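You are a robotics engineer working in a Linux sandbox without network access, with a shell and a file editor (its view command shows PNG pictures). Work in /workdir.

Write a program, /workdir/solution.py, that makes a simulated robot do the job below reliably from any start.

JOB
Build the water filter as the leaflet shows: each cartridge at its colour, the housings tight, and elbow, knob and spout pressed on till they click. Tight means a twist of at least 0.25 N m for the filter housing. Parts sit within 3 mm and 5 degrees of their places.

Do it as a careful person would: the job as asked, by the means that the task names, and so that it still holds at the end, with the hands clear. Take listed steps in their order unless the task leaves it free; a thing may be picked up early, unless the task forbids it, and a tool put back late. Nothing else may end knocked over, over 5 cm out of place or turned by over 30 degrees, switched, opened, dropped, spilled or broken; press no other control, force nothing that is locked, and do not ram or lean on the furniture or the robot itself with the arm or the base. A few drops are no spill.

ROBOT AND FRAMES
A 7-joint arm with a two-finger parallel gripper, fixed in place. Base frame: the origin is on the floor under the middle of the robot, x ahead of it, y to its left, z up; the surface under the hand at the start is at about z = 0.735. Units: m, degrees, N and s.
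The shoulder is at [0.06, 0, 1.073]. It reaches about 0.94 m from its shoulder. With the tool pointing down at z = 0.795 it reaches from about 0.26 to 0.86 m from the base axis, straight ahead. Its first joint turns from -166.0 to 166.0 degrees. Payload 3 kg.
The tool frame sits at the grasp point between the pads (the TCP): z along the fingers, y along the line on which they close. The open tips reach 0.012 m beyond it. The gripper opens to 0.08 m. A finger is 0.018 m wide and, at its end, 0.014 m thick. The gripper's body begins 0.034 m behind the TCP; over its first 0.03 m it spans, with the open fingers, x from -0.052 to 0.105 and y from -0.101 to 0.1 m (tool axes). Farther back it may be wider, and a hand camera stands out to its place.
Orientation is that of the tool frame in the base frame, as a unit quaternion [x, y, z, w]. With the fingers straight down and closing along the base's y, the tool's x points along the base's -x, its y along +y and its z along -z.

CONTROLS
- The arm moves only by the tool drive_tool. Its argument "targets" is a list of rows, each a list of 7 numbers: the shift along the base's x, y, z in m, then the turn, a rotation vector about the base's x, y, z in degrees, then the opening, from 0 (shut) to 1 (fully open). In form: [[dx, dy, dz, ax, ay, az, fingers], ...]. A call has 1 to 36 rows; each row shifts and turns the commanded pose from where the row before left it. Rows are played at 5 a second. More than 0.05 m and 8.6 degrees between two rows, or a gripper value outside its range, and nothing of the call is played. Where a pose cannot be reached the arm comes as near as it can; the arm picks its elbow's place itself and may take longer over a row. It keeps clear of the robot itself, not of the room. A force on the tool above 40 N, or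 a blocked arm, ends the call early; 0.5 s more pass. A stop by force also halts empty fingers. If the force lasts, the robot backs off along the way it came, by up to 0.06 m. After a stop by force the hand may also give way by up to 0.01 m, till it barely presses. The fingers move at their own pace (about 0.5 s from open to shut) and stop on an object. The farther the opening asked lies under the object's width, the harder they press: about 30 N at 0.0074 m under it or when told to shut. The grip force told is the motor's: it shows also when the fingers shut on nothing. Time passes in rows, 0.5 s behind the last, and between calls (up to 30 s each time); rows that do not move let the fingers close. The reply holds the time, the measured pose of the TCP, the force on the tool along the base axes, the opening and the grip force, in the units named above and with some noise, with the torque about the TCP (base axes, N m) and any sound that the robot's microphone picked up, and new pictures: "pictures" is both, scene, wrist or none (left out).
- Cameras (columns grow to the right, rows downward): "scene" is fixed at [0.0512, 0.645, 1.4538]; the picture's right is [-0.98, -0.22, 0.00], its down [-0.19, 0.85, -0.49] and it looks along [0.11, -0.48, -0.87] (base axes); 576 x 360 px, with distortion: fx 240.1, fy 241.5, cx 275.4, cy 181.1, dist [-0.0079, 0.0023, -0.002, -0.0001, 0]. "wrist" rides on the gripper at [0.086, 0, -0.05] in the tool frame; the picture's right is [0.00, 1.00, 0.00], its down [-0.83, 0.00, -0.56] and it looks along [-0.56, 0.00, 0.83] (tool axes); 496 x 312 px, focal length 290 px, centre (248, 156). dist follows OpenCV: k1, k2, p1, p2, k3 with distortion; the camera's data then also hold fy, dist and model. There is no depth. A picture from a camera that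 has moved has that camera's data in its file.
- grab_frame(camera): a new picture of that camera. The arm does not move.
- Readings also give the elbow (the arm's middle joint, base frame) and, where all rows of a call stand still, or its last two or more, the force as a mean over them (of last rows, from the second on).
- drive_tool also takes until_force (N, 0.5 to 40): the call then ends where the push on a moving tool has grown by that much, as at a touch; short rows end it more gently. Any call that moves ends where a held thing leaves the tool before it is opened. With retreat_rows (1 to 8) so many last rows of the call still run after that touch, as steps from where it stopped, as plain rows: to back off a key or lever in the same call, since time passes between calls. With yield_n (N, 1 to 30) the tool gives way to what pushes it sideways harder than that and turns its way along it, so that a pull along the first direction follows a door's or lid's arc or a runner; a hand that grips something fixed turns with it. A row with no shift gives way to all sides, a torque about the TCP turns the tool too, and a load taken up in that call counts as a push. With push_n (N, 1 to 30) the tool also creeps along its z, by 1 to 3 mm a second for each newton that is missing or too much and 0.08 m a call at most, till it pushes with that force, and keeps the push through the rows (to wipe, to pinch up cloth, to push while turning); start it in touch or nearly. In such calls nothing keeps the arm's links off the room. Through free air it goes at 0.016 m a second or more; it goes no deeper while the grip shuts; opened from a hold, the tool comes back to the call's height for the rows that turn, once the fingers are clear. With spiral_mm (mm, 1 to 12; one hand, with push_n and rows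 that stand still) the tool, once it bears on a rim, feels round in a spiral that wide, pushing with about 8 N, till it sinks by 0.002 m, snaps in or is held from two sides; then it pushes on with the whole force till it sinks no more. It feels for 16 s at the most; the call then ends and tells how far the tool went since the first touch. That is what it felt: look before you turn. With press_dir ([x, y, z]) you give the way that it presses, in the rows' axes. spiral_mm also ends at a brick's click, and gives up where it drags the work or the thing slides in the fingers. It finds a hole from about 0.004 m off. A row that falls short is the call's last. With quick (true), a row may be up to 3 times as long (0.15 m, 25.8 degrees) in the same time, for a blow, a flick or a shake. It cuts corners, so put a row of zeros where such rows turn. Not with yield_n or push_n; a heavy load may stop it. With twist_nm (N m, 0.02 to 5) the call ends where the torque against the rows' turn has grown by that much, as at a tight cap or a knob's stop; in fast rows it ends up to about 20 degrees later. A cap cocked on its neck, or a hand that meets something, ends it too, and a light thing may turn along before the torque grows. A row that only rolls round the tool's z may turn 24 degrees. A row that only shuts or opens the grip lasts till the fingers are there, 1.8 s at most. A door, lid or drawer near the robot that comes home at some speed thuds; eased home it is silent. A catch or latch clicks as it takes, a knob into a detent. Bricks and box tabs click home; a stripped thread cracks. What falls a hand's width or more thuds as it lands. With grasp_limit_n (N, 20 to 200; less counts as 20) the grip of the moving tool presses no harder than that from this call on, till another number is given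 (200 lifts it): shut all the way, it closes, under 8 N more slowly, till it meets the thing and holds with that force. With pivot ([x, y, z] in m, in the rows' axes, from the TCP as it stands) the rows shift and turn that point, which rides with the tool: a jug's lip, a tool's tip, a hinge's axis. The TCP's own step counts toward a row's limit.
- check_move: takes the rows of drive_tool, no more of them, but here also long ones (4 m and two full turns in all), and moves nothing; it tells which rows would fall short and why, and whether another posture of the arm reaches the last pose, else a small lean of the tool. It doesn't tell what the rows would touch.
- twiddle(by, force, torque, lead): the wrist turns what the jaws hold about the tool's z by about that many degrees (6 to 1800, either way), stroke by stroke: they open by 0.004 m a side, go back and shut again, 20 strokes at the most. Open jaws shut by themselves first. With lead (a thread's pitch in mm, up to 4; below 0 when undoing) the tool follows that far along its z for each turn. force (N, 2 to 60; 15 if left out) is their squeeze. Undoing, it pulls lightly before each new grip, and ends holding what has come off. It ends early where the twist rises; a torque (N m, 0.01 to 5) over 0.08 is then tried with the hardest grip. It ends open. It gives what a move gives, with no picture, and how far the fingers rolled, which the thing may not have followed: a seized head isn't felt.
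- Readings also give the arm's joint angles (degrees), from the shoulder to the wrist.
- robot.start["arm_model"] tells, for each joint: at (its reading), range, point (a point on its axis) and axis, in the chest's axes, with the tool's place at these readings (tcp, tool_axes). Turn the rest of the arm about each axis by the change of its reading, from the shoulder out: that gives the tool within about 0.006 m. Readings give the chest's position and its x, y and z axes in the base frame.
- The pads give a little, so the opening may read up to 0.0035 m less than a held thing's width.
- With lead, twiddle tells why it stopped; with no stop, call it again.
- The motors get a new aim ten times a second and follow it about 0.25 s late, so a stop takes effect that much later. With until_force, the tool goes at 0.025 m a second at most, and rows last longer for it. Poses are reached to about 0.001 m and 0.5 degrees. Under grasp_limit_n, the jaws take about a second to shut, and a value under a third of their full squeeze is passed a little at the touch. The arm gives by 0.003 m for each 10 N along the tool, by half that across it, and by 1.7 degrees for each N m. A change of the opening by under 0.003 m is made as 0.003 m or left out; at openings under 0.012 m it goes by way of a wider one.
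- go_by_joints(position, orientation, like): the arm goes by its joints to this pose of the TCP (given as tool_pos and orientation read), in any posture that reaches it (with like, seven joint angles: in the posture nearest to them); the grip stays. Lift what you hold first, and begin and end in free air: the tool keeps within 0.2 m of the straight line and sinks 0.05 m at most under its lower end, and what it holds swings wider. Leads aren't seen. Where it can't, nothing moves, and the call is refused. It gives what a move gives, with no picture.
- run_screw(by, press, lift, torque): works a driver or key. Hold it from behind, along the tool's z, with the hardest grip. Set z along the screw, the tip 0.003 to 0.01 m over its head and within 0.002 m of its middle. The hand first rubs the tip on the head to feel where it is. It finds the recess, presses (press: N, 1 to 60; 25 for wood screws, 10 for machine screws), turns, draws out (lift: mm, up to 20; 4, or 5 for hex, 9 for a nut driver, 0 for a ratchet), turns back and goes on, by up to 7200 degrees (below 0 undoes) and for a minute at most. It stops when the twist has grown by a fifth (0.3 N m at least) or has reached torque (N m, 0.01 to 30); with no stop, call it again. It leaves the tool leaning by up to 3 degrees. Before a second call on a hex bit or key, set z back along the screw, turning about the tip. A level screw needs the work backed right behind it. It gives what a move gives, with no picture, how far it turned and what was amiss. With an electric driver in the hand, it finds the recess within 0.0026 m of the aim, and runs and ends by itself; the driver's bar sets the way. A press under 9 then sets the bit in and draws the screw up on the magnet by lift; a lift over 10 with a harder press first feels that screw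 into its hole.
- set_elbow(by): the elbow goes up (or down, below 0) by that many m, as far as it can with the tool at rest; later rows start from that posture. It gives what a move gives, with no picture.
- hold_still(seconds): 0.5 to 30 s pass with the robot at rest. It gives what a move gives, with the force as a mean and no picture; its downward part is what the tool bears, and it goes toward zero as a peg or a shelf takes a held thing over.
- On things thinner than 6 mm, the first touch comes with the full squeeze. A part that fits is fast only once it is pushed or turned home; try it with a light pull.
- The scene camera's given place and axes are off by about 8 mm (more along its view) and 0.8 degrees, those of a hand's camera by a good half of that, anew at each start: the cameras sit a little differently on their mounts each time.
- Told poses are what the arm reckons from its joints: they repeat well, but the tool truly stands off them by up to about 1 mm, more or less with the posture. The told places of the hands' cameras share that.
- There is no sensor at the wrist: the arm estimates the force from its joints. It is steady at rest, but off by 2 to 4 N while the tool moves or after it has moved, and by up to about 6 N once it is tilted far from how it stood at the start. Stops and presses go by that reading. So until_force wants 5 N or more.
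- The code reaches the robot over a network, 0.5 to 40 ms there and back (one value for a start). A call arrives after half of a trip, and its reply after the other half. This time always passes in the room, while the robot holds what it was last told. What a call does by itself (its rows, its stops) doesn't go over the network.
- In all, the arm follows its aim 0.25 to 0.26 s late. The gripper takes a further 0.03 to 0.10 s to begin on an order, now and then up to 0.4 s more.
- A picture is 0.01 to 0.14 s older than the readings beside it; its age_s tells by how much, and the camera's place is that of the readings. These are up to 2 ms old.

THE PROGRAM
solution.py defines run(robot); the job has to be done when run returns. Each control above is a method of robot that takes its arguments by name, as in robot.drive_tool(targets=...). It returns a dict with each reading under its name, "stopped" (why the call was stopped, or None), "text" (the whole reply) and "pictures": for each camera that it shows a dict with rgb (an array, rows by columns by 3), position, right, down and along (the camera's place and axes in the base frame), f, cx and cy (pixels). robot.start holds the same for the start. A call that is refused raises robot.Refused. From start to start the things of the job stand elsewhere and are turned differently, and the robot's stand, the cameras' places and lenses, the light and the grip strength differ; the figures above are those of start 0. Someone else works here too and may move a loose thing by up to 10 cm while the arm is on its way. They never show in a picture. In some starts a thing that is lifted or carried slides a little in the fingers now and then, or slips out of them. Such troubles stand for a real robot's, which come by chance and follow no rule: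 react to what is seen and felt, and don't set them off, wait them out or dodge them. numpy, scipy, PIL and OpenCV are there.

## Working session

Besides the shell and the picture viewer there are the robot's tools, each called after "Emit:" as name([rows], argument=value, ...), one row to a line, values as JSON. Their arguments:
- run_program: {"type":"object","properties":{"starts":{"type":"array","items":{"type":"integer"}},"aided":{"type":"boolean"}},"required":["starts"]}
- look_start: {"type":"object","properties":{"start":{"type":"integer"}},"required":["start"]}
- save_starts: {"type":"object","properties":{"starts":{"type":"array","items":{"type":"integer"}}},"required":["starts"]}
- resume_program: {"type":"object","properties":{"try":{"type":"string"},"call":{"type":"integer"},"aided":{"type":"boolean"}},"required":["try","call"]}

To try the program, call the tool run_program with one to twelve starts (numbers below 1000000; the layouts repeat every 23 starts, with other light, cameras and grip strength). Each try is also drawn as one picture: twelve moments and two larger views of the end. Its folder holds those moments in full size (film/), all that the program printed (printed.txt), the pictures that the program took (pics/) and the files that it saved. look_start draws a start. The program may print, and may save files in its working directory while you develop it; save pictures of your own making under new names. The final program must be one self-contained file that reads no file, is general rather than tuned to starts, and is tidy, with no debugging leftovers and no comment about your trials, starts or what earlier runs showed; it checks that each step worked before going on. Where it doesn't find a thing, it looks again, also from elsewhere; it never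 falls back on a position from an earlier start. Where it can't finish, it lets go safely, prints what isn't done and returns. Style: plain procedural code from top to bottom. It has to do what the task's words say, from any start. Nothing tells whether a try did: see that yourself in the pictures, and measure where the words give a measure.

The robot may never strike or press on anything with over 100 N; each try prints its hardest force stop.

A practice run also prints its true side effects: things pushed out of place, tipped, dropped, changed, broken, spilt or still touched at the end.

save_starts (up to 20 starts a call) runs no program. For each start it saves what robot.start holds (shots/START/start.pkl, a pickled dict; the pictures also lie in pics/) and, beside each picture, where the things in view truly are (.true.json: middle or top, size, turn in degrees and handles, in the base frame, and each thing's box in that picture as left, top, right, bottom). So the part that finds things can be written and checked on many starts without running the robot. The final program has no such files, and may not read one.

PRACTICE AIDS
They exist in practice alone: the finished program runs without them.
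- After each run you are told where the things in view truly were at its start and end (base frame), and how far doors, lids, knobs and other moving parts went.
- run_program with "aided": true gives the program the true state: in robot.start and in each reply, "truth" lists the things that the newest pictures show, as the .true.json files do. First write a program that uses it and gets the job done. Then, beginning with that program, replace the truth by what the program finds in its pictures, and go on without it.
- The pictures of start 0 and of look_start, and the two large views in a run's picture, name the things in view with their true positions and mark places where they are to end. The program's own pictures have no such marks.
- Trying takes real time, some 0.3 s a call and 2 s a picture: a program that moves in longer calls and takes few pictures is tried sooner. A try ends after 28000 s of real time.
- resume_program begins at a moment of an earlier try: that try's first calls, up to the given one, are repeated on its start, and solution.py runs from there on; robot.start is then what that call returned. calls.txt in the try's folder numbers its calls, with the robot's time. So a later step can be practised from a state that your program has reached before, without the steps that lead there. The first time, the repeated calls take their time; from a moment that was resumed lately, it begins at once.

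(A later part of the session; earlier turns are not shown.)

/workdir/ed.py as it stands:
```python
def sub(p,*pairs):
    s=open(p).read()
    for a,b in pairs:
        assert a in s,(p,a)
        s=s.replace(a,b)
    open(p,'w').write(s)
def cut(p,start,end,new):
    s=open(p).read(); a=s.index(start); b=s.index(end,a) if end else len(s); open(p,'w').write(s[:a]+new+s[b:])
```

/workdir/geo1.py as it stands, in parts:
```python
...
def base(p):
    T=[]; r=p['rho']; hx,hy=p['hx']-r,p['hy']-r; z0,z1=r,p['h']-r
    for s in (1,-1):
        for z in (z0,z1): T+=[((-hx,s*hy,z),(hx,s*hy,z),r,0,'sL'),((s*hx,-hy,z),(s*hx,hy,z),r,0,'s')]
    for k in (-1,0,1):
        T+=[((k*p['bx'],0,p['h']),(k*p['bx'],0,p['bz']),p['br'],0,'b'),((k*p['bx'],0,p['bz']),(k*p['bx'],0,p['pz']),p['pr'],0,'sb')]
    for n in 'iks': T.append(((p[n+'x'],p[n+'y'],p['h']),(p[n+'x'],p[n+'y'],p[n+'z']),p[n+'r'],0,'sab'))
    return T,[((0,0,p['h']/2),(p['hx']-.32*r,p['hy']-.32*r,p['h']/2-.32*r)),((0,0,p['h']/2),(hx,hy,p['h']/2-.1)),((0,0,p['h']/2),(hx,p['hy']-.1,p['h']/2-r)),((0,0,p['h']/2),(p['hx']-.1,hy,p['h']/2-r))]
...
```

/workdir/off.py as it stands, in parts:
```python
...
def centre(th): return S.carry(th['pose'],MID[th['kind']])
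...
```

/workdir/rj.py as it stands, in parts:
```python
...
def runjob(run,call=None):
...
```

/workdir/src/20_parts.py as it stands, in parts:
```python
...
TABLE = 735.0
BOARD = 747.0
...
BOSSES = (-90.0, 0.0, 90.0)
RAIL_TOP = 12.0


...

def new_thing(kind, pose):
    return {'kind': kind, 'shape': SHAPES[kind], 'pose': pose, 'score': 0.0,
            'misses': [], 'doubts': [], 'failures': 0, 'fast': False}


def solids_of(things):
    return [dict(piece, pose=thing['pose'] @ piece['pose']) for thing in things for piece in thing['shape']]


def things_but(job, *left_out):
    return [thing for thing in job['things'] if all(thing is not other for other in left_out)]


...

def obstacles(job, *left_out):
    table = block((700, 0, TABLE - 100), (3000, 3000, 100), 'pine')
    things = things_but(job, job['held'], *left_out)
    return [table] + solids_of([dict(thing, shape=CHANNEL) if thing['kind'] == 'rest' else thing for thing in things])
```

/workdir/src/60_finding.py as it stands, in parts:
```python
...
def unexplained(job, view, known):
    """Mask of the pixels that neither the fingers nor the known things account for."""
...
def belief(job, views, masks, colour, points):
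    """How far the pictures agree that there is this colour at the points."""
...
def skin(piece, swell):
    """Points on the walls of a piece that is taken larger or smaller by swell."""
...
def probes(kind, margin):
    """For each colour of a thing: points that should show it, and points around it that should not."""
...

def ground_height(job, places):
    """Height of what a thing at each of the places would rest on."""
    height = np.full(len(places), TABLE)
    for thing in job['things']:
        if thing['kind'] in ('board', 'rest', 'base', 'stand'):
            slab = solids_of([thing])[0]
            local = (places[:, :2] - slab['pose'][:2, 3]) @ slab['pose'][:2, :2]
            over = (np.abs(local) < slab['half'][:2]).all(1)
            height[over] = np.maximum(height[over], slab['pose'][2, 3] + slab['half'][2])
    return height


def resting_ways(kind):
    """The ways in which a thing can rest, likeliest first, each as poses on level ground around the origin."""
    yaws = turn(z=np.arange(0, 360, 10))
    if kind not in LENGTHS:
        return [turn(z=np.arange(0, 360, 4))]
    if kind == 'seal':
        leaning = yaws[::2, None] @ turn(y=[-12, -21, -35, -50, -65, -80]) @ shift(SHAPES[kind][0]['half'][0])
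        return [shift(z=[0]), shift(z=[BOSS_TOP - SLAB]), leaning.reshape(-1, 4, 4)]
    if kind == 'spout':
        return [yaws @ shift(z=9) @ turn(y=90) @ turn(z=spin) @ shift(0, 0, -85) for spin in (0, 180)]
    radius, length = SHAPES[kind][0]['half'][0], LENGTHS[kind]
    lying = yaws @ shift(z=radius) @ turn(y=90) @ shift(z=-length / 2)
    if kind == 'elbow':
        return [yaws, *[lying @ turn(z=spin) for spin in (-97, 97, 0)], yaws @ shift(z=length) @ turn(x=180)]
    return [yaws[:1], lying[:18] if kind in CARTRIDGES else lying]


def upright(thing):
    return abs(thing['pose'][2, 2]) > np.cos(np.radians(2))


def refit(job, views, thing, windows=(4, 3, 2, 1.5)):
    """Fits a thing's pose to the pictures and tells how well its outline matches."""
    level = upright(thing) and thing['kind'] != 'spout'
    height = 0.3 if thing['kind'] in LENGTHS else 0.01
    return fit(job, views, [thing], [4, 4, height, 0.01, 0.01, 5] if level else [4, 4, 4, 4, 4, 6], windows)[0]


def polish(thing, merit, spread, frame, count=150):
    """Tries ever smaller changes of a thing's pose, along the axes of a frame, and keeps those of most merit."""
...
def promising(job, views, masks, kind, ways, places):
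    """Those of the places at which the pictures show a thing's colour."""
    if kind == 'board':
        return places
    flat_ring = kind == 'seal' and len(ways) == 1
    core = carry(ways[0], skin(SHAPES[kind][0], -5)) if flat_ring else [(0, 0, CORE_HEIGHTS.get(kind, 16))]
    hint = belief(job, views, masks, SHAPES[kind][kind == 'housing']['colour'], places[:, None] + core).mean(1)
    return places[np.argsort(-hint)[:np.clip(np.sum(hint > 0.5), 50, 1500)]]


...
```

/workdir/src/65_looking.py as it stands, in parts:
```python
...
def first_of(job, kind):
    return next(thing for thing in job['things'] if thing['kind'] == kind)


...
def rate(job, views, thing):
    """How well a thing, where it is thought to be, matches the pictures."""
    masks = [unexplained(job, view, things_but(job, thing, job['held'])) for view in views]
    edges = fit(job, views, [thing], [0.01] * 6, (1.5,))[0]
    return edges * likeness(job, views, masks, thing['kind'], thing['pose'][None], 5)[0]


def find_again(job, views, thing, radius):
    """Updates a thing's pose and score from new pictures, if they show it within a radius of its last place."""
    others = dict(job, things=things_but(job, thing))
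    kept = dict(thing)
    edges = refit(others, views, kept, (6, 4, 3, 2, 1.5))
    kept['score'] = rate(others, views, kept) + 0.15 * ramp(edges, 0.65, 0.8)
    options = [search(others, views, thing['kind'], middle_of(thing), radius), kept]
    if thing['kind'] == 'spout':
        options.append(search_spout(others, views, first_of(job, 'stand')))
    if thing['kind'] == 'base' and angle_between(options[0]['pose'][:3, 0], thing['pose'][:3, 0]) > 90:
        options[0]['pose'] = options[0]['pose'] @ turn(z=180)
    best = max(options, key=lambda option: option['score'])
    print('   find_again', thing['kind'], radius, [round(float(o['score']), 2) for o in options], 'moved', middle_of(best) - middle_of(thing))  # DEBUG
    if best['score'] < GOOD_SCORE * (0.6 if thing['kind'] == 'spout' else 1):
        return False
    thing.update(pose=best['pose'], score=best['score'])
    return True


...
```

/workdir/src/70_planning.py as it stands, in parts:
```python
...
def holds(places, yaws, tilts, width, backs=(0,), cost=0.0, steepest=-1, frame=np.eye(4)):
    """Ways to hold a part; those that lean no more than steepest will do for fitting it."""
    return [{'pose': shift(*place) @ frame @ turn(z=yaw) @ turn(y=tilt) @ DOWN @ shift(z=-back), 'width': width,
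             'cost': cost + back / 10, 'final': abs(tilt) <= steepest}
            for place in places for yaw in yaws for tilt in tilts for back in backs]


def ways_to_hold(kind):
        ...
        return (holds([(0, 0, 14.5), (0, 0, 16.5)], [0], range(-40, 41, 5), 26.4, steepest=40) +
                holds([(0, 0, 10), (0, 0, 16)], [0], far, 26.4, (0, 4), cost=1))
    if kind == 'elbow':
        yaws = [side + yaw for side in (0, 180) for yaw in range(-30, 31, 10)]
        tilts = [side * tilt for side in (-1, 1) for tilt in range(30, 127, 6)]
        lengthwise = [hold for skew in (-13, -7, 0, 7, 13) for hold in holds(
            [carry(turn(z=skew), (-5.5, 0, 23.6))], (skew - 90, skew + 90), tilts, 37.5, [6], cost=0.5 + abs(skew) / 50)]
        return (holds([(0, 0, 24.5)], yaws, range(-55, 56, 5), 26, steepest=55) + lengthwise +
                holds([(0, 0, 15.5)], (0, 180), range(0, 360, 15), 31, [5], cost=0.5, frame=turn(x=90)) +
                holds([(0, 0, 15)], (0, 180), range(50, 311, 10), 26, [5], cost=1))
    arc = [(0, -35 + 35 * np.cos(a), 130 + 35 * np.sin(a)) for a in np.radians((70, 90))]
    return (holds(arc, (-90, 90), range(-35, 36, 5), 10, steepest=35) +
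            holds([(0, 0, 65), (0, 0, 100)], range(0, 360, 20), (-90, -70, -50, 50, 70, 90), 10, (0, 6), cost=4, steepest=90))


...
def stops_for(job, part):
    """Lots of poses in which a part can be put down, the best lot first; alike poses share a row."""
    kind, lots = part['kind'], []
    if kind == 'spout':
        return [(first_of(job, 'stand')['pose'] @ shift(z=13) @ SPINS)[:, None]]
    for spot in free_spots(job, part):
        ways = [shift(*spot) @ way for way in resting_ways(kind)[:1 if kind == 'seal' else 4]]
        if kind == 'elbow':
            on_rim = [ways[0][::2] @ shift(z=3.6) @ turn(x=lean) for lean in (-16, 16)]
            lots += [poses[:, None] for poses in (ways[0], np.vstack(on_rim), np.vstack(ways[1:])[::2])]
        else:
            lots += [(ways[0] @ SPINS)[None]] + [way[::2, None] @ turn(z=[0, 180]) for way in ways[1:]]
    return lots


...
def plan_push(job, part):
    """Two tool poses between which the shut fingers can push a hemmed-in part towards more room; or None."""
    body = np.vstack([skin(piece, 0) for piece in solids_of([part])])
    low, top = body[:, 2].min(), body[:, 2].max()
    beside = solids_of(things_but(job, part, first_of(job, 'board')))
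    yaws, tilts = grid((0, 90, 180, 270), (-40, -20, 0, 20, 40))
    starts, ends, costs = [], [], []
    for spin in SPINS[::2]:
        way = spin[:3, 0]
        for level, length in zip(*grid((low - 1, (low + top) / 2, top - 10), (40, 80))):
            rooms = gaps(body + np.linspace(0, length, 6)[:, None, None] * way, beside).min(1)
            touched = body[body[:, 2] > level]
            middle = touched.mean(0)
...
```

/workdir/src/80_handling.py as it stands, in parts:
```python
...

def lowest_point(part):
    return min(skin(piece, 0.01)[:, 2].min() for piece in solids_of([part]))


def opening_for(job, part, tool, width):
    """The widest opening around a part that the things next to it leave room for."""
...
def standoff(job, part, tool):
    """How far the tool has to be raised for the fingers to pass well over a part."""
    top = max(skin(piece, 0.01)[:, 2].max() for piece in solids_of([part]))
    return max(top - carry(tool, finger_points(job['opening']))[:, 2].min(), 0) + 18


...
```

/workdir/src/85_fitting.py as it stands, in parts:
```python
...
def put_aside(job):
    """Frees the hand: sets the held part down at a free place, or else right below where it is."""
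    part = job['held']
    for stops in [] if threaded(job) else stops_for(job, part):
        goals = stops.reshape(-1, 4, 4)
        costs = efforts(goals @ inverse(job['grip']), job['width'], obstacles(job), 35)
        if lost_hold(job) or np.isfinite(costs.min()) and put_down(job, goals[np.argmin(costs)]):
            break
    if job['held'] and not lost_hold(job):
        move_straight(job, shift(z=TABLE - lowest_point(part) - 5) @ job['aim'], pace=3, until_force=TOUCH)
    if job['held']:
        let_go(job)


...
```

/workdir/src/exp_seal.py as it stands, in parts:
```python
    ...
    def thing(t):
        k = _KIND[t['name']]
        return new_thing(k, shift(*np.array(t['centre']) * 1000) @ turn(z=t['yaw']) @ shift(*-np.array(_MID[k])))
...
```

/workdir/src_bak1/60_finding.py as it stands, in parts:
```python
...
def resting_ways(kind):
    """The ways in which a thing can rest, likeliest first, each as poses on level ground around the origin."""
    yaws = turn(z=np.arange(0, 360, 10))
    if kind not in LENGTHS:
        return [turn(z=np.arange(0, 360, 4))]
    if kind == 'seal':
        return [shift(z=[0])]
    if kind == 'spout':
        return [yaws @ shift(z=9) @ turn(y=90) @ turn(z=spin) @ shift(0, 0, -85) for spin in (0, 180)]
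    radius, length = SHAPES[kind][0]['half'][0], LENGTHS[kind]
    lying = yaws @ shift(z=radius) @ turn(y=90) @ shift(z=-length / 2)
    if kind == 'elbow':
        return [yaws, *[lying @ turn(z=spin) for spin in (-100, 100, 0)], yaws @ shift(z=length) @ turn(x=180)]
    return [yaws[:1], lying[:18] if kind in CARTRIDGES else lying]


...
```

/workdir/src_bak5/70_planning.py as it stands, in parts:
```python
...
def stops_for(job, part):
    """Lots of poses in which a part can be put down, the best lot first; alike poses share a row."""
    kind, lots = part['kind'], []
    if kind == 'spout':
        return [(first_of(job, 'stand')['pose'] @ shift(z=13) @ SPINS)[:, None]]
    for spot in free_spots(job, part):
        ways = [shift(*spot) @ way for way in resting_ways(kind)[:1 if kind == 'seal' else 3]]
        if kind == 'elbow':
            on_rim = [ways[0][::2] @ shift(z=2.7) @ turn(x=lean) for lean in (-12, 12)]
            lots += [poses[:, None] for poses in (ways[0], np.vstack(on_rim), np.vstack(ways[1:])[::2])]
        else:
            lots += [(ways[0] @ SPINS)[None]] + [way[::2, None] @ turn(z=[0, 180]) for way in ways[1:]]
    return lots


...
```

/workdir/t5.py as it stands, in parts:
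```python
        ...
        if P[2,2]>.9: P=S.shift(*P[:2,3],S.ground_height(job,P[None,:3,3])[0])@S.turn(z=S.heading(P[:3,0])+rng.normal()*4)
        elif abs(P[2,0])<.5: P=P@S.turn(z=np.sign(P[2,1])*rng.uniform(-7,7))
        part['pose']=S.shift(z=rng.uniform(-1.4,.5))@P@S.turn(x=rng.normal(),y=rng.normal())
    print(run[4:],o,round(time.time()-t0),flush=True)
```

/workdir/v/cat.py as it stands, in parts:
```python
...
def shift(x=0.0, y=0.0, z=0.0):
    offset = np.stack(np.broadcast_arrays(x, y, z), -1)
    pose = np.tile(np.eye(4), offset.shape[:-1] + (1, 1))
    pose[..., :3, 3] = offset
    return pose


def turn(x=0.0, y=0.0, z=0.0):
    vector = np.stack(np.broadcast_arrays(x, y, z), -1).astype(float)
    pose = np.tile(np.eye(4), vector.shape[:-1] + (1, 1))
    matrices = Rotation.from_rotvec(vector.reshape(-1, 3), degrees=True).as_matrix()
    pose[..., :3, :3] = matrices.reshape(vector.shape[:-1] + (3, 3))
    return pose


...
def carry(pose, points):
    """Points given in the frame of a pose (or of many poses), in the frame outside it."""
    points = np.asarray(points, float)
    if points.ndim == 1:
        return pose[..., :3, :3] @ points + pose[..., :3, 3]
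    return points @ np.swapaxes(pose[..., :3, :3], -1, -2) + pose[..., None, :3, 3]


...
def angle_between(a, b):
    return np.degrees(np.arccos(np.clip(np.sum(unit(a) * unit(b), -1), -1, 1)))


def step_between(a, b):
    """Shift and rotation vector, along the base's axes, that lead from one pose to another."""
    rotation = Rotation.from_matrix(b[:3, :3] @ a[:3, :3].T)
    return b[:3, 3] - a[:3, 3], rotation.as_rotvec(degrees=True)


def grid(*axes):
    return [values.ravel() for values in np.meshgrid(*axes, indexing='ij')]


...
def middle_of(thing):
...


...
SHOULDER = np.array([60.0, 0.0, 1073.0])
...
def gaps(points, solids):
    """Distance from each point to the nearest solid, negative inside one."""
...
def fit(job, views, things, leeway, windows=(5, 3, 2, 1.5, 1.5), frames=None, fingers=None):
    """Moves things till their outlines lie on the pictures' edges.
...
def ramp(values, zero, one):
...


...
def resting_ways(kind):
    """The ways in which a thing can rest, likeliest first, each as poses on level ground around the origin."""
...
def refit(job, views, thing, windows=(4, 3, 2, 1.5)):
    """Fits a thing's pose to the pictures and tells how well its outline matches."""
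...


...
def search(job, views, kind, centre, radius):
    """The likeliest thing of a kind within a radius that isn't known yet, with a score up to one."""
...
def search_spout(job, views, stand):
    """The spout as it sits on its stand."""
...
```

```bash
cd /workdir && python3 - <<'E'
from ed import *
sub('src/80_handling.py',
("""def lowest_point(part):
    return min(skin(piece, 0.01)[:, 2].min() for piece in solids_of([part]))


""",""),
("""    top = max(skin(piece, 0.01)[:, 2].max() for piece in solids_of([part]))
    return max(top - carry""","""    return max(heights_of(part)[1] - carry"""))
sub('src/85_fitting.py',("TABLE - lowest_point(part) - 5","TABLE - heights_of(part)[0] - 5"))
sub('src/20_parts.py',("""def obstacles(job""","""def heights_of(part):
    \"\"\"Heights of the lowest and the highest point of a part.\"\"\"
    spans = [piece['pose'][2, 3] + np.array([-1, 1]) * np.dot(piece['half'], (np.hypot(*piece['pose'][2, :2]), abs(piece['pose'][2, 2])))
             for piece in solids_of([part])]
    return np.min(spans), np.max(spans)


def obstacles(job"""),("RAIL_TOP = 12.0\n",""))
sub('src/70_planning.py',("    low, top = body[:, 2].min(), body[:, 2].max()\n","    low, top = heights_of(part)\n"))
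sub('src/60_finding.py',("for spin in (-97, 97, 0)]","for spin in (-100, 100, 0)]"),
("""    return fit(job, views, [thing], [4, 4, height, 0.01, 0.01, 5] if level else [4, 4, 4, 4, 4, 6], windows)[0]
""","""    edges = fit(job, views, [thing], [4, 4, height, 0.01, 0.01, 5] if level else [4, 4, 4, 4, 4, 6], windows)[0]
    if not level:
        ground = ground_height(job, carry(thing['pose'], skin(thing['shape'][0], 0))).min()
        thing['pose'] = shift(z=np.clip(ground - heights_of(thing)[0], 0, 1.5)) @ thing['pose']
    return edges
"""))
E
grep -n "RAIL_TOP\|lowest_point" src/*.py; sed -i 's/rng.uniform(-7,7)/rng.uniform(-1,4)/; s/rng.uniform(-1.4,.5)/rng.uniform(-.2,.8)/' t5.py; python3 t5.py
```

```text
start20 [az -84 el 0 out -2 c9.1 w37.5 24d>50u] [az 96 el 89 out -1 c1.8 w26.0 46u>45u]  8
start20 [az 110 el 0 out -10 c14.6 w31.0 5u>5u] [az -20 el 1 out -11 c8.9 w37.5 29d>60u] [az 28 el 89 out -1 c1.7 w26.0 51u>50u]  11
start20 [az -80 el 0 out -10 c9.5 w37.5 30d>60u] [az 16 el 90 out -0 c1.6 w26.0 50u>50u]  4
start11 [az 52 el -0 out -1 c15.7 w37.5 8u>7u] [az -20 el -0 out -10 c10.3 w37.5 24d>50u] [az 170 el 87 out -2 c3.5 w26.0 30d>30d]  12
start11 [az -170 el 0 out -10 c11.7 w37.5 24d>50u] [az 32 el 88 out 2 c3.4 w26.0 28d>30d]  6
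start11 [az -140 el 0 out -10 c11.5 w37.5 30d>44u] [az -6 el 89 out 1 c3.3 w26.0 30d>30d]  5
start15 [az -112 el 1 out -2 c9.8 w37.5 29d>60u] [az 141 el 90 out 0 c1.7 w26.0 50u>50u]  4
start15 az -150 el -90 out 0 NOPLAN 0
start15 [az -150 el 0 out -10 c10.2 w37.5 30d>60u] [az -144 el 90 out 0 c1.6 w26.0 50u>50u]  4
start18 [az -40 el 0 out -1 c13.8 w31.0 1d>10d] [az 61 el -0 out -13 c8.8 w37.5 42u>33d] [az 77 el 89 out -1 c3.0 w26.0 20d>20d]  11
start18 [az 20 el 0 out -10 c12.2 w37.5 12d>62u] [az -5 el 89 out -1 c2.4 w26.0 21d>20d]  5
start18 az 90 el 0 out 90 NOPLAN 18
start20 [az -68 el 1 out -14 c8.7 w37.5 29d>60u] [az -21 el 89 out -1 c1.8 w26.0 46u>45u]  4
start20 az 10 el -90 out 0 NOPLAN 22
start20 [az 70 el 0 out -10 c9.3 w37.5 42u>33d] [az -78 el 88 out 0 c1.7 w26.0 49u>50u]  7
start8 [az -15 el 90 out -0 c1.5 w26.0 50u>50u]  0
start8 [az 170 el 0 out -10 c10.6 w37.5 30d>60u] [az 47 el 89 out 0 c1.6 w26.0 50u>50u]  3
start8 [az -120 el 0 out -10 c9.2 w37.5 30d>60u] [az -45 el 90 out -0 c1.6 w26.0 50u>50u]  3
```

```bash
cd /workdir && python3 - <<'E'
from ed import *
sub('src/70_planning.py',
(""" 31, [5], cost=0.5, frame=turn(x=90)) +
                holds([(0, 0, 15)], (0, 180), range(50, 311, 10), 26, [5], cost=1))
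""",""" 31, [5], cost=0.5, frame=turn(x=90)))
"""),
("""resting_ways(kind)[:1 if kind == 'seal' else 4]""","""resting_ways(kind)[:1 if kind == 'seal' else 3]"""))
E
grep -n "find_again base" runs/032_*/out.txt | cut -c1-120; cat see.py; cat > t6.py <<'E'
from t3 import *
for run,call in (('032_start20',648),('032_start11',636),('032_start20',487)):
    V,at=runjob(run); job=at(call); job['reply']=None
    idx=[i for i,v in enumerate(V) if v['log']['call']<=call][-9:]; print(run,[(i,V[i]['log']['call']) for i in idx])
E
python3 t6.py
```

```text
runs/032_start11/out.txt:89:   find_again base 60 [0.36, 0.52] moved [ 0.22 -0.01  0.  ]
runs/032_start11/out.txt:218:   find_again base 60 [0.16, 0.37] moved [ 0.06 -0.26  0.  ]
runs/032_start16/out.txt:86:   find_again base 60 [0.15, 0.53] moved [ 0.07 -0.02 -0.  ]
runs/032_start18/out.txt:89:   find_again base 60 [0.41, 0.55] moved [ 0.1   0.19 -0.  ]
runs/032_start20/out.txt:169:   find_again base 60 [0.07, 0.34] moved [0.32 0.66 0.  ]
runs/032_start20/out.txt:224:   find_again base 60 [0.1, 0.28] moved [ 0.08 -0.88 -0.  ]
runs/032_start22/out.txt:28:   find_again base 60 [0.37, 0.55] moved [ 0.21 -0.09 -0.  ]
runs/032_start22/out.txt:121:   find_again base 60 [0.1, 0.4] moved [-0.11  0.15 -0.  ]
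runs/032_start8/out.txt:63:   find_again base 60 [0.5, 0.58] moved [ 0.1  -0.24 -0.  ]
# see.py RUN cols scale idx...  (pictures by log index, rotated so fingers are on top)
import sys,pickle,cv2,numpy as np
from mont import mont
L=pickle.load(open('runs/'+sys.argv[1]+'/log.pkl','rb')); ims=[]
for k in map(int,sys.argv[4:]):
    im=np.ascontiguousarray(np.asarray(L[k]['pictures']['wrist']['rgb'])[:,:,::-1]); cv2.putText(im,f"{k} c{L[k]['call']}",(5,15),0,.5,(0,0,255),1); ims.append(im)
mont(ims,int(sys.argv[2]),'v/a.png',float(sys.argv[3]))
032_start20 [(157, 624), (158, 626), (159, 629), (160, 638), (161, 640), (162, 642), (163, 644), (164, 646), (165, 648)]
032_start11 [(155, 620), (156, 622), (157, 624), (158, 626), (159, 628), (160, 630), (161, 632), (162, 634), (163, 636)]
032_start20 [(122, 471), (123, 473), (124, 475), (125, 477), (126, 479), (127, 481), (128, 483), (129, 485), (130, 487)]
```

```bash
cd /workdir && python3 - <<'E'
from ed import *
sub('src/65_looking.py',
("""    kept = dict(thing)
    edges = refit(others, views, kept, (6, 4, 3, 2, 1.5))
    kept['score'] = rate(others, views, kept) + 0.15 * ramp(edges, 0.65, 0.8)
    options = [search(others, views, thing['kind'], middle_of(thing), radius), kept]
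    if thing['kind'] == 'spout':
        options.append(search_spout(others, views, first_of(job, 'stand')))
    if thing['kind'] == 'base' and angle_between(options[0]['pose'][:3, 0], thing['pose'][:3, 0]) > 90:
        options[0]['pose'] = options[0]['pose'] @ turn(z=180)
""","""    found = search(others, views, thing['kind'], middle_of(thing), radius)
    options = [found, try_pose(others, views, thing, thing['pose'])]
    if thing['kind'] == 'spout':
        options.append(search_spout(others, views, first_of(job, 'stand')))
    if thing['kind'] == 'base':
        reverse = angle_between(found['pose'][:3, 0], thing['pose'][:3, 0]) > 90
        options[0] = try_pose(others, views, thing, found['pose'] @ turn(z=180 * reverse), (12, 9, 6, 4, 3, 2, 1.5))
"""),
("""def find_again(""","""def try_pose(job, views, thing, pose, windows=(6, 4, 3, 2, 1.5)):
    \"\"\"A copy of a thing, fitted to the pictures from a pose on, with its score.\"\"\"
    trial = dict(thing, pose=pose)
    edges = refit(job, views, trial, windows)
    return dict(trial, score=rate(job, views, trial) + 0.15 * ramp(edges, 0.65, 0.8))


def find_again("""))
E
cat > t6.py <<'E'
from t3 import *
rng=np.random.default_rng(0)
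for run,call,i in (('032_start20',648,160),('032_start11',636,155),('032_start20',487,122)):
    V,at=runjob(run); job=at(call); base=job['base']; P=base['pose']
    for k in range(4):
        base['pose']=S.shift(*(rng.uniform(-40,40,2)*(k>0)))@P@S.turn(z=rng.uniform(-15,15)*(k>0))
        ok=S.find_again(job,V[i:i+3],base,60); print(ok,*S.step_between(P,base['pose']))
E
python3 t6.py; python3 see.py 032_start20 3 1 160 161 162 122 123 124
```

```text
   find_again base 60 [0.07, 0.28] moved [ 0. -0. -0.]
True [ 0. -0. -0.] [-0. -0. -0.]
   find_again base 60 [0.07, 0.05] moved [ 7.22  7.45 -0.32]
False [-38.68  25.06   0.  ] [-0.    0.   12.38]
   find_again base 60 [0.08, 0.03] moved [ 28.97 -57.06  -0.32]
False [ 8.53 18.36  0.  ] [-0.    0.    1.31]
   find_again base 60 [0.08, 0.02] moved [  2.79 -63.82  -0.32]
False [34.81 25.27  0.  ] [  0.    -0.   -14.92]
   find_again base 60 [0.03, 0.09] moved [ 0.7   2.76 -0.  ]
False [0. 0. 0.] [0. 0. 0.]
   find_again base 60 [0.04, 0.04] moved [9.48 7.59 0.  ]
False [-25.95  29.05   0.  ] [ 0.   -0.    1.24]
   find_again base 60 [0.03, 0.03] moved [5.57 0.42 0.  ]
False [-16.02  -6.19   0.  ] [ -0.     0.   -14.15]
   find_again base 60 [0.03, 0.03] moved [-2.31  3.    0.  ]
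False [-30.06  13.65   0.  ] [ 0.   -0.    4.42]
   find_again base 60 [0.07, 0.34] moved [0. 0. 0.]
True [0.01 0.   0.  ] [ 0. -0. -0.]
   find_again base 60 [0.07, 0.02] moved [ -6.03 -54.68  -0.32]
False [38.47 14.84  0.  ] [-0.    0.    4.51]
   find_again base 60 [0.07, 0.03] moved [ -4.6  -49.32  -0.32]
False [15.08 -8.89  0.  ] [  0.    -0.   -10.95]
   find_again base 60 [0.07, 0.03] moved [ -7.28 -60.28  -0.32]
False [17.72  2.03  0.  ] [ 0.   -0.   -5.69]
```

View /workdir/v/a.png

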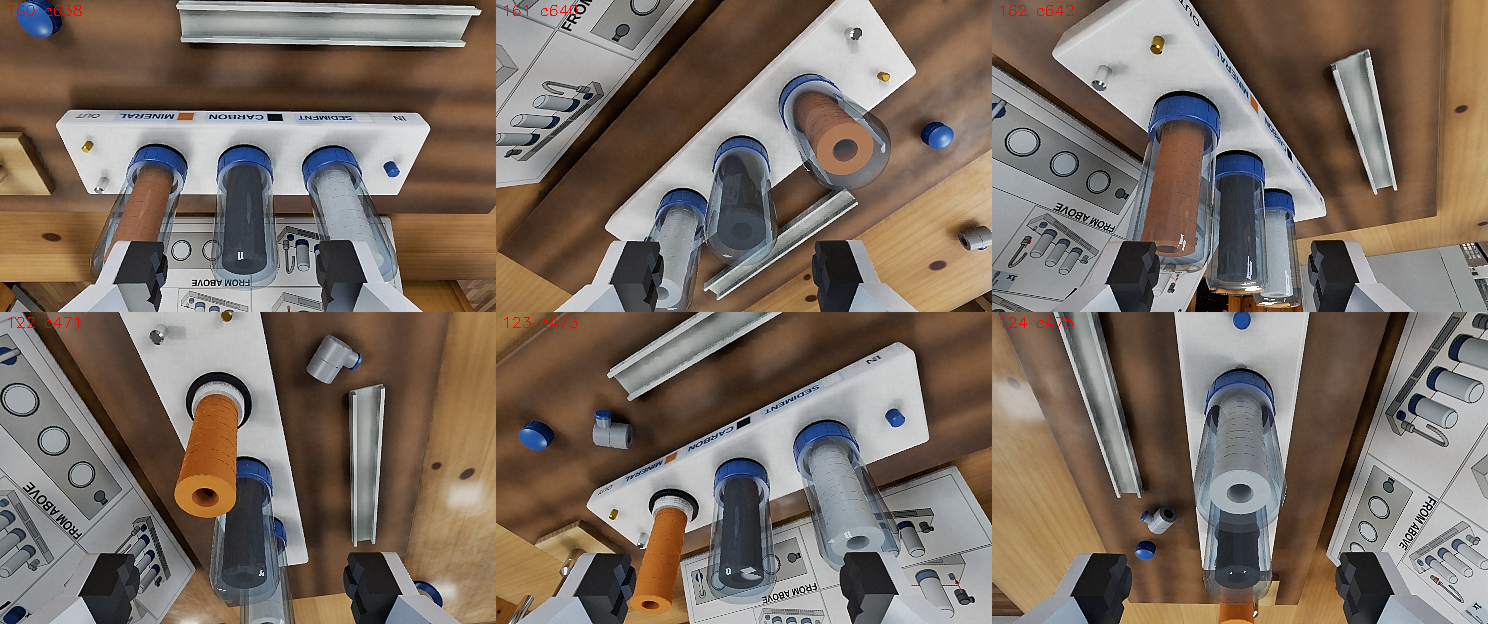

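```bash
cd /workdir && python3 - <<'E'
from ed import *
sub('src/60_finding.py',
("np.clip(np.sum(hint > 0.5), 50, 1500)]]","np.clip(np.sum(hint > 0.5), 1000 if kind == 'base' else 50, 1500)]]"))
E
sed -i "s/636,155/636,156/" t6.py; python3 t6.py
```

```text
   find_again base 60 [0.07, 0.28] moved [ 0. -0. -0.]
True [ 0. -0. -0.] [-0. -0. -0.]
   find_again base 60 [0.07, 0.05] moved [ 7.2   7.48 -0.32]
False [-38.68  25.06   0.  ] [-0.    0.   12.38]
   find_again base 60 [0.08, 0.03] moved [ 28.97 -57.06  -0.32]
False [ 8.53 18.36  0.  ] [-0.    0.    1.31]
   find_again base 60 [0.08, 0.02] moved [  2.79 -63.82  -0.32]
False [34.81 25.27  0.  ] [  0.    -0.   -14.92]
   find_again base 60 [0.05, 0.28] moved [ 0.52  0.43 -0.  ]
True [ 0.52  0.43 -0.  ] [-0.   -0.   -0.47]
   find_again base 60 [0.05, 0.05] moved [-37.41 -22.19  -0.31]
False [-25.95  29.05   0.  ] [ 0.   -0.    1.24]
   find_again base 60 [0.06, 0.04] moved [ -3.31 -42.02  -0.31]
False [-16.02  -6.19   0.  ] [ -0.     0.   -14.15]
   find_again base 60 [0.05, 0.03] moved [-46.2   -2.46  -0.31]
False [-30.06  13.65   0.  ] [ 0.   -0.    4.42]
   find_again base 60 [0.07, 0.34] moved [0. 0. 0.]
True [0.01 0.   0.  ] [ 0. -0. -0.]
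   find_again base 60 [0.07, 0.02] moved [ -6.03 -54.68  -0.32]
False [38.47 14.84  0.  ] [-0.    0.    4.51]
   find_again base 60 [0.07, 0.03] moved [ -4.6  -49.32  -0.32]
False [15.08 -8.89  0.  ] [  0.    -0.   -10.95]
   find_again base 60 [0.07, 0.03] moved [ -7.28 -60.28  -0.32]
False [17.72  2.03  0.  ] [ 0.   -0.   -5.69]
```

```bash
cd /workdir && grep -n "likeness\|probes(\|search(" src/[0-9]*.py | cut -c1-190
```

```text
src/60_finding.py:89:def probes(kind, margin):
src/60_finding.py:102:def likeness(job, views, masks, kind, poses, margin, quick=False):
src/60_finding.py:105:    for colour, inner, outer, weight in probes(kind, margin):
src/60_finding.py:193:def search(job, views, kind, centre, radius):
src/60_finding.py:206:        poses = poses[np.argsort(-likeness(job, views, masks, kind, poses, margin, quick=True))[:800]]
src/60_finding.py:207:        thing = new_thing(kind, poses[np.argmax(likeness(job, views, masks, kind, poses, margin))])
src/60_finding.py:209:        polish(thing, partial(likeness, job, views, masks, kind, margin=margin), spread, shift(*solids_of([thing])[0]['pose'][:3, 3]))
src/60_finding.py:211:        thing['score'] = edges * likeness(job, views, masks, kind, thing['pose'][None], margin)[0]
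src/60_finding.py:221:    thing = new_thing('spout', poses[np.argmax(likeness(job, views, masks, 'spout', poses, 6))])
src/60_finding.py:222:    polish(thing, partial(likeness, job, views, masks, 'spout', margin=6), [0.3, 0.3, 0, 1.2, 1.2, 3], stand['pose'] @ shift(z=22))
src/60_finding.py:224:    thing['score'] = edges * likeness(job, views, masks, 'spout', thing['pose'][None], 6)[0]
src/65_looking.py:80:        base = search(job, views, 'base', np.array([500, 100, 0]), 700)
src/65_looking.py:84:        base = search(job, views, 'base', base['pose'][:3, 3], 130)
src/65_looking.py:92:    board = search(job, views, 'board', base['pose'][:3, 3], 130)
src/65_looking.py:96:        job['things'].append(search(job, views, kind, base['pose'][:3, 3], 620))
src/65_looking.py:111:    return edges * likeness(job, views, masks, thing['kind'], thing['pose'][None], 5)[0]
src/65_looking.py:124:    found = search(others, views, thing['kind'], middle_of(thing), radius)
src/80_handling.py:109:        colours = likeness(job, views, [view['free'] for view in views], part['kind'], poses, 2)
```

```bash
cd /workdir && python3 - <<'E'
from ed import *
cut('src/60_finding.py',"def probes(","def ground_height(",'''def probes(thing, margin):
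    """For each telling colour of a thing: points that should show it, and points around it that should not."""
    shape, found = thing['shape'], []
    for colour in ('white', 'blue') if thing['kind'] == 'base' else dict.fromkeys(piece['colour'] for piece in shape):
        pieces = [piece for piece in shape if piece['colour'] == colour]
        inner = np.vstack([skin(piece, -0.7 * margin) for piece in pieces])
        outer = np.vstack([skin(piece, margin) for piece in pieces])
        outer = outer[gaps(outer, shape if colour == 'clear' else pieces) > 0.8 * margin]
        found.append((colour, inner, outer, 1.0 if len(inner) > 25 or len(shape) == 1 else 0.4))
    return found


def likeness(job, views, masks, thing, poses, margin, quick=False):
    """How much the pictures look as if a thing had each of the poses, from zero to one."""
    scores, weights = [], []
    for colour, inner, outer, weight in probes(thing, margin):
        if quick:
            inner, outer = inner[::len(inner) // 5 + 1], outer[::len(outer) // 5 + 1]
        scores.append(belief(job, views, masks, colour, carry(poses, inner)).mean(1) -
                      0.7 * belief(job, views, masks, colour, carry(poses, outer)).mean(1))
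        weights.append(weight)
    return np.average(scores, 0, weights)


''')
s=open('src/60_finding.py').read(); s=s[:s.index('def search(')]+'''def search(job, views, model, centre, radius):
    """The likeliest thing like a model within a radius that isn't known yet, with a score up to one."""
    kind, masks = model['kind'], [unexplained(job, view, things_but(job, job['held'])) for view in views]
    margin = {'board': 14, 'base': 10}.get(kind, 5)
    merit = partial(likeness, job, views, masks, model, margin=margin)
    span = np.arange(-radius, radius, 0.8 * margin)
    places = np.stack(grid(centre[0] + span, centre[1] + span, [0]), 1)
    places = places[(np.hypot(*(places - centre)[:, :2].T) < radius) & (np.hypot(*(places - SHOULDER)[:, :2].T) < 1100)]
    places[:, 2] = BOARD if kind in ('board', 'base') else ground_height(job, places)
    if kind == 'stand' and (places[:, 2] > TABLE).any():
        places = places[places[:, 2] > TABLE]
    found = []
    for ways in resting_ways(kind):
        poses = (shift(*promising(job, views, masks, kind, ways, places).T)[:, None] @ ways).reshape(-1, 4, 4)
        poses = poses[np.argsort(-merit(poses, quick=True))[:800]]
        thing = dict(model, pose=poses[np.argmax(merit(poses))])
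        spread = [margin / 2, margin / 2, 0, 0, 0, 3] if upright(thing) else [2, 2, 2, 3, 3, 4]
        polish(thing, merit, spread, shift(*solids_of([thing])[0]['pose'][:3, 3]))
        edges = refit(job, views, thing, (margin, 0.7 * margin, 3, 2, 1.5))
        found.append(dict(thing, score=edges * merit(thing['pose'][None])[0]))
    return max(found, key=lambda thing: thing['score'] + 0.03 * (thing is found[0]))


def search_spout(job, views, stand):
    """The spout as it sits on its stand."""
    thing, masks = new_thing('spout'), [unexplained(job, view, things_but(job, stand)) for view in views]
    merit = partial(likeness, job, views, masks, thing, margin=6)
    yaw, lean = grid(np.arange(0, 360, 4), (0, 3, 6))
    poses = stand['pose'] @ shift(z=13.5) @ turn(z=yaw) @ turn(x=lean)
    thing['pose'] = poses[np.argmax(merit(poses))]
    polish(thing, merit, [0.3, 0.3, 0, 1.2, 1.2, 3], stand['pose'] @ shift(z=22))
    edges = fit(job, views, [thing], [0.5, 0.5, 0.8, 2, 2, 3], (4, 3, 2, 1.5))[0]
    return dict(thing, score=edges * merit(thing['pose'][None])[0])

'''
open('src/60_finding.py','w').write(s)
sub('src/20_parts.py',("def new_thing(kind, pose):","def new_thing(kind, pose=np.eye(4)):"))
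sub('src/65_looking.py',
("search(job, views, 'base', np.array","search(job, views, new_thing('base'), np.array"),
("search(job, views, 'base', base[","search(job, views, base, base["),
("search(job, views, 'board', ","search(job, views, new_thing('board'), "),
("search(job, views, kind, base","search(job, views, new_thing(kind), base"),
("masks, thing['kind'], thing['pose'][None], 5)","masks, thing, thing['pose'][None], 5)"),
("search(others, views, thing['kind'], middle_of","search(others, views, thing, middle_of"),
)
sub('src/80_handling.py',("for view in views], part['kind'], poses, 2)","for view in views], part, poses, 2)"))
E
python3 t6.py
```

```text
   find_again base 60 [0.33, 0.29] moved [ 0.03  0.03 -0.32]
True [ 0.03  0.03 -0.32] [0.   0.01 0.  ]
   find_again base 60 [0.33, 0.05] moved [ 38.71 -25.03  -0.32]
True [ 0.03  0.03 -0.32] [0.   0.01 0.  ]
   find_again base 60 [0.33, 0.03] moved [ -8.5  -18.33  -0.32]
True [ 0.03  0.03 -0.32] [0.   0.01 0.  ]
   find_again base 60 [0.33, 0.02] moved [-34.77 -25.23  -0.32]
True [ 0.03  0.03 -0.32] [0.   0.01 0.  ]
   find_again base 60 [0.02, 0.25] moved [ 0.52  0.43 -0.  ]
False [0. 0. 0.] [0. 0. 0.]
   find_again base 60 [0.03, 0.04] moved [-2.03  6.53  0.  ]
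False [-25.95  29.05   0.  ] [ 0.   -0.    1.24]
   find_again base 60 [0.03, 0.03] moved [ 1.53 -2.27  0.  ]
False [-16.02  -6.19   0.  ] [ -0.     0.   -14.15]
   find_again base 60 [0.03, 0.02] moved [-47.75  -1.5   -0.31]
False [-30.06  13.65   0.  ] [ 0.   -0.    4.42]
   find_again base 60 [0.07, 0.33] moved [0. 0. 0.]
True [0.01 0.   0.  ] [ 0. -0. -0.]
   find_again base 60 [0.33, 0.02] moved [-38.46 -14.85  -0.32]
True [ 0.   -0.   -0.32] [ 0.01  0.01 -0.01]
   find_again base 60 [0.04, 0.03] moved [ -4.63 -49.34  -0.32]
False [15.08 -8.89  0.  ] [  0.    -0.   -10.95]
   find_again base 60 [0.33, 0.03] moved [-17.71  -2.03  -0.32]
True [ 0.01  0.   -0.32] [ 0.01  0.01 -0.01]
```

```bash
cd /workdir && ls && wc -l src/*.py && cat build.sh && cat t_find.py
```

```text
__pycache__
a.txt
b.txt
ba.py
build.sh
dbg2.py
dbg3.py
dbg4.py
dbg5.py
dbg_plan.py
ed.py
exp_common.py
geo.py
geo1.py
geo2.py
he.npy
lay.py
lib0.py
mont.py
off.py
ortho.py
pics
rj.py
runs
see.py
seelog.py
shots
showtruth.py
solution.py
src
src_bak1
src_bak2
src_bak3
src_bak4
src_bak5
start0
t1.py
t2.py
t3.py
t3b.py
t4.py
t5.py
t6.py
t_cal.py
t_cmd.py
t_find.py
t_grip.py
t_held.py
t_plan.py
t_shape.py
t_stub.py
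v
   73 src/10_frames.py
   92 src/20_parts.py
  119 src/30_arm.py
  154 src/40_motion.py
  199 src/50_pictures.py
  225 src/60_finding.py
  161 src/65_looking.py
  207 src/70_planning.py
  152 src/80_handling.py
  249 src/85_fitting.py
  102 src/90_run.py
   61 src/dev.py
   45 src/exp_seal.py
   31 src/exp_survey.py
 1870 total
#!/bin/bash
cd /workdir
case $1 in
 final) cat src/[0-9]*.py | grep -v '# DEBUG' > solution.py;;
 dev) cat src/[0-9]*.py src/dev.py > solution.py;;
 resume) (cat src/[0-9]*.py src/dev.py; echo "RESUME = ('/workdir/runs/$2', $3)") > solution.py;;
 *) cat "$@" src/dev.py > solution.py;;
esac
python3 -m py_compile solution.py
from off import *
import sys
def err(th,T):
    c=centre(th); t=min([t for t in T if t['kind']==th['kind']],key=lambda t:np.linalg.norm(centre(t)-c)); return c-centre(t),t
def go(run):
    V=load(run); T=true_things(V); job={'mount':S.CAMERA_MOUNT,'things':[],'held':None}; t0=time.time()
    S.measure_light(job,V[:3]); base=S.search(job,V[:3],'base',np.array([500,100,0]),700)
    e,t=err(base,T); out=[f"{run[-7:]} w{job['warmth']:.2f} coarse {base['score']:.2f} {e} {S.wrap(S.heading(base['pose'][:,0])-S.heading(t['pose'][:,0])):.1f}"]
    S.measure_light(job,V); base=S.search(job,V,'base',base['pose'][:3,3],50); job['things'].append(base)
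    fingers=dict(V[0],rgb=np.median([v['rgb'] for v in V],0).astype(np.float32))
    q=S.fit(job,V,[base],[10,10,5,.02,.02,3],(12,9,7,5,3,2,1.5),fingers=fingers)
    out.append(f"base {q[0]:.2f} {err(base,T)[0]}")
    c=base['pose'][:3,3]
    for kind in ('board','stand','rest','seal','seal','seal','housing','housing','housing','carbon','mineral','sediment','knob','elbow','spout'):
        if kind=='spout': th=S.search_spout(job,V,[t for t in job['things'] if t['kind']=='stand'][0])
        else: th=S.search(job,V,kind,c,130 if kind=='board' else 620)
        job['things'].append(th)
        if kind=='board':
            if S.carry(S.inverse(th['pose']),S.SHOULDER)[1]>0: th['pose']=th['pose']@S.turn(z=180)
            job['things'].append(S.new_thing('leaflet',th['pose']))
        e,t=err(th,T); bad=np.linalg.norm(e)>3.5 or th['score']<.3 or abs(abs(th['pose'][2,2])-abs(t['pose'][2,2]))>.1
        out.append(f"{'**' if bad else ''}{kind[:3]} {th['score']:.2f} {np.linalg.norm(e):.1f}"+(f" {e}" if bad else '')+(f" y{S.wrap(S.heading(th['pose'][:,0])-S.heading(t['pose'][:,0])):.1f}" if kind in('elbow','spout') and th['pose'][2,2]>.9 else '')+(f" {th['pose'][2,:3]}" if kind=='elbow' and th['pose'][2,2]<.9 else ''))
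    th=[t for t in job['things'] if t['kind'] in ('base','seal','knob')+S.CARTRIDGES and S.upright(t)]
    S.fit(job,V,th,[4,4,.3,.01,.01,3],(3,2,1.5),fingers=fingers); E=np.array([err(t,T)[0] for t in th]); out.append(f'joint {E.mean(0)} {E.std(0)}')
    ghosts=[S.search(job,V,k,c,620)['score'] for k in ('housing','sediment','elbow','seal')] if 'g' in sys.argv else []
    print('|'.join(out),np.array(ghosts),round(time.time()-t0),flush=True)
    pickle.dump(job['things'],open(run+'/things.pkl','wb')); np.save(run+'/mount2.npy',job['mount'])
    return job,V
if __name__=='__main__':
    for run in SURV:
        if len(sys.argv)>2 and run.split('start')[1] not in sys.argv[1:]: continue
        job,V=go(run)
    mont([overlay(job,V[k],job['things']) for k in (2,3,9,11)],2,'v/a.png')
```

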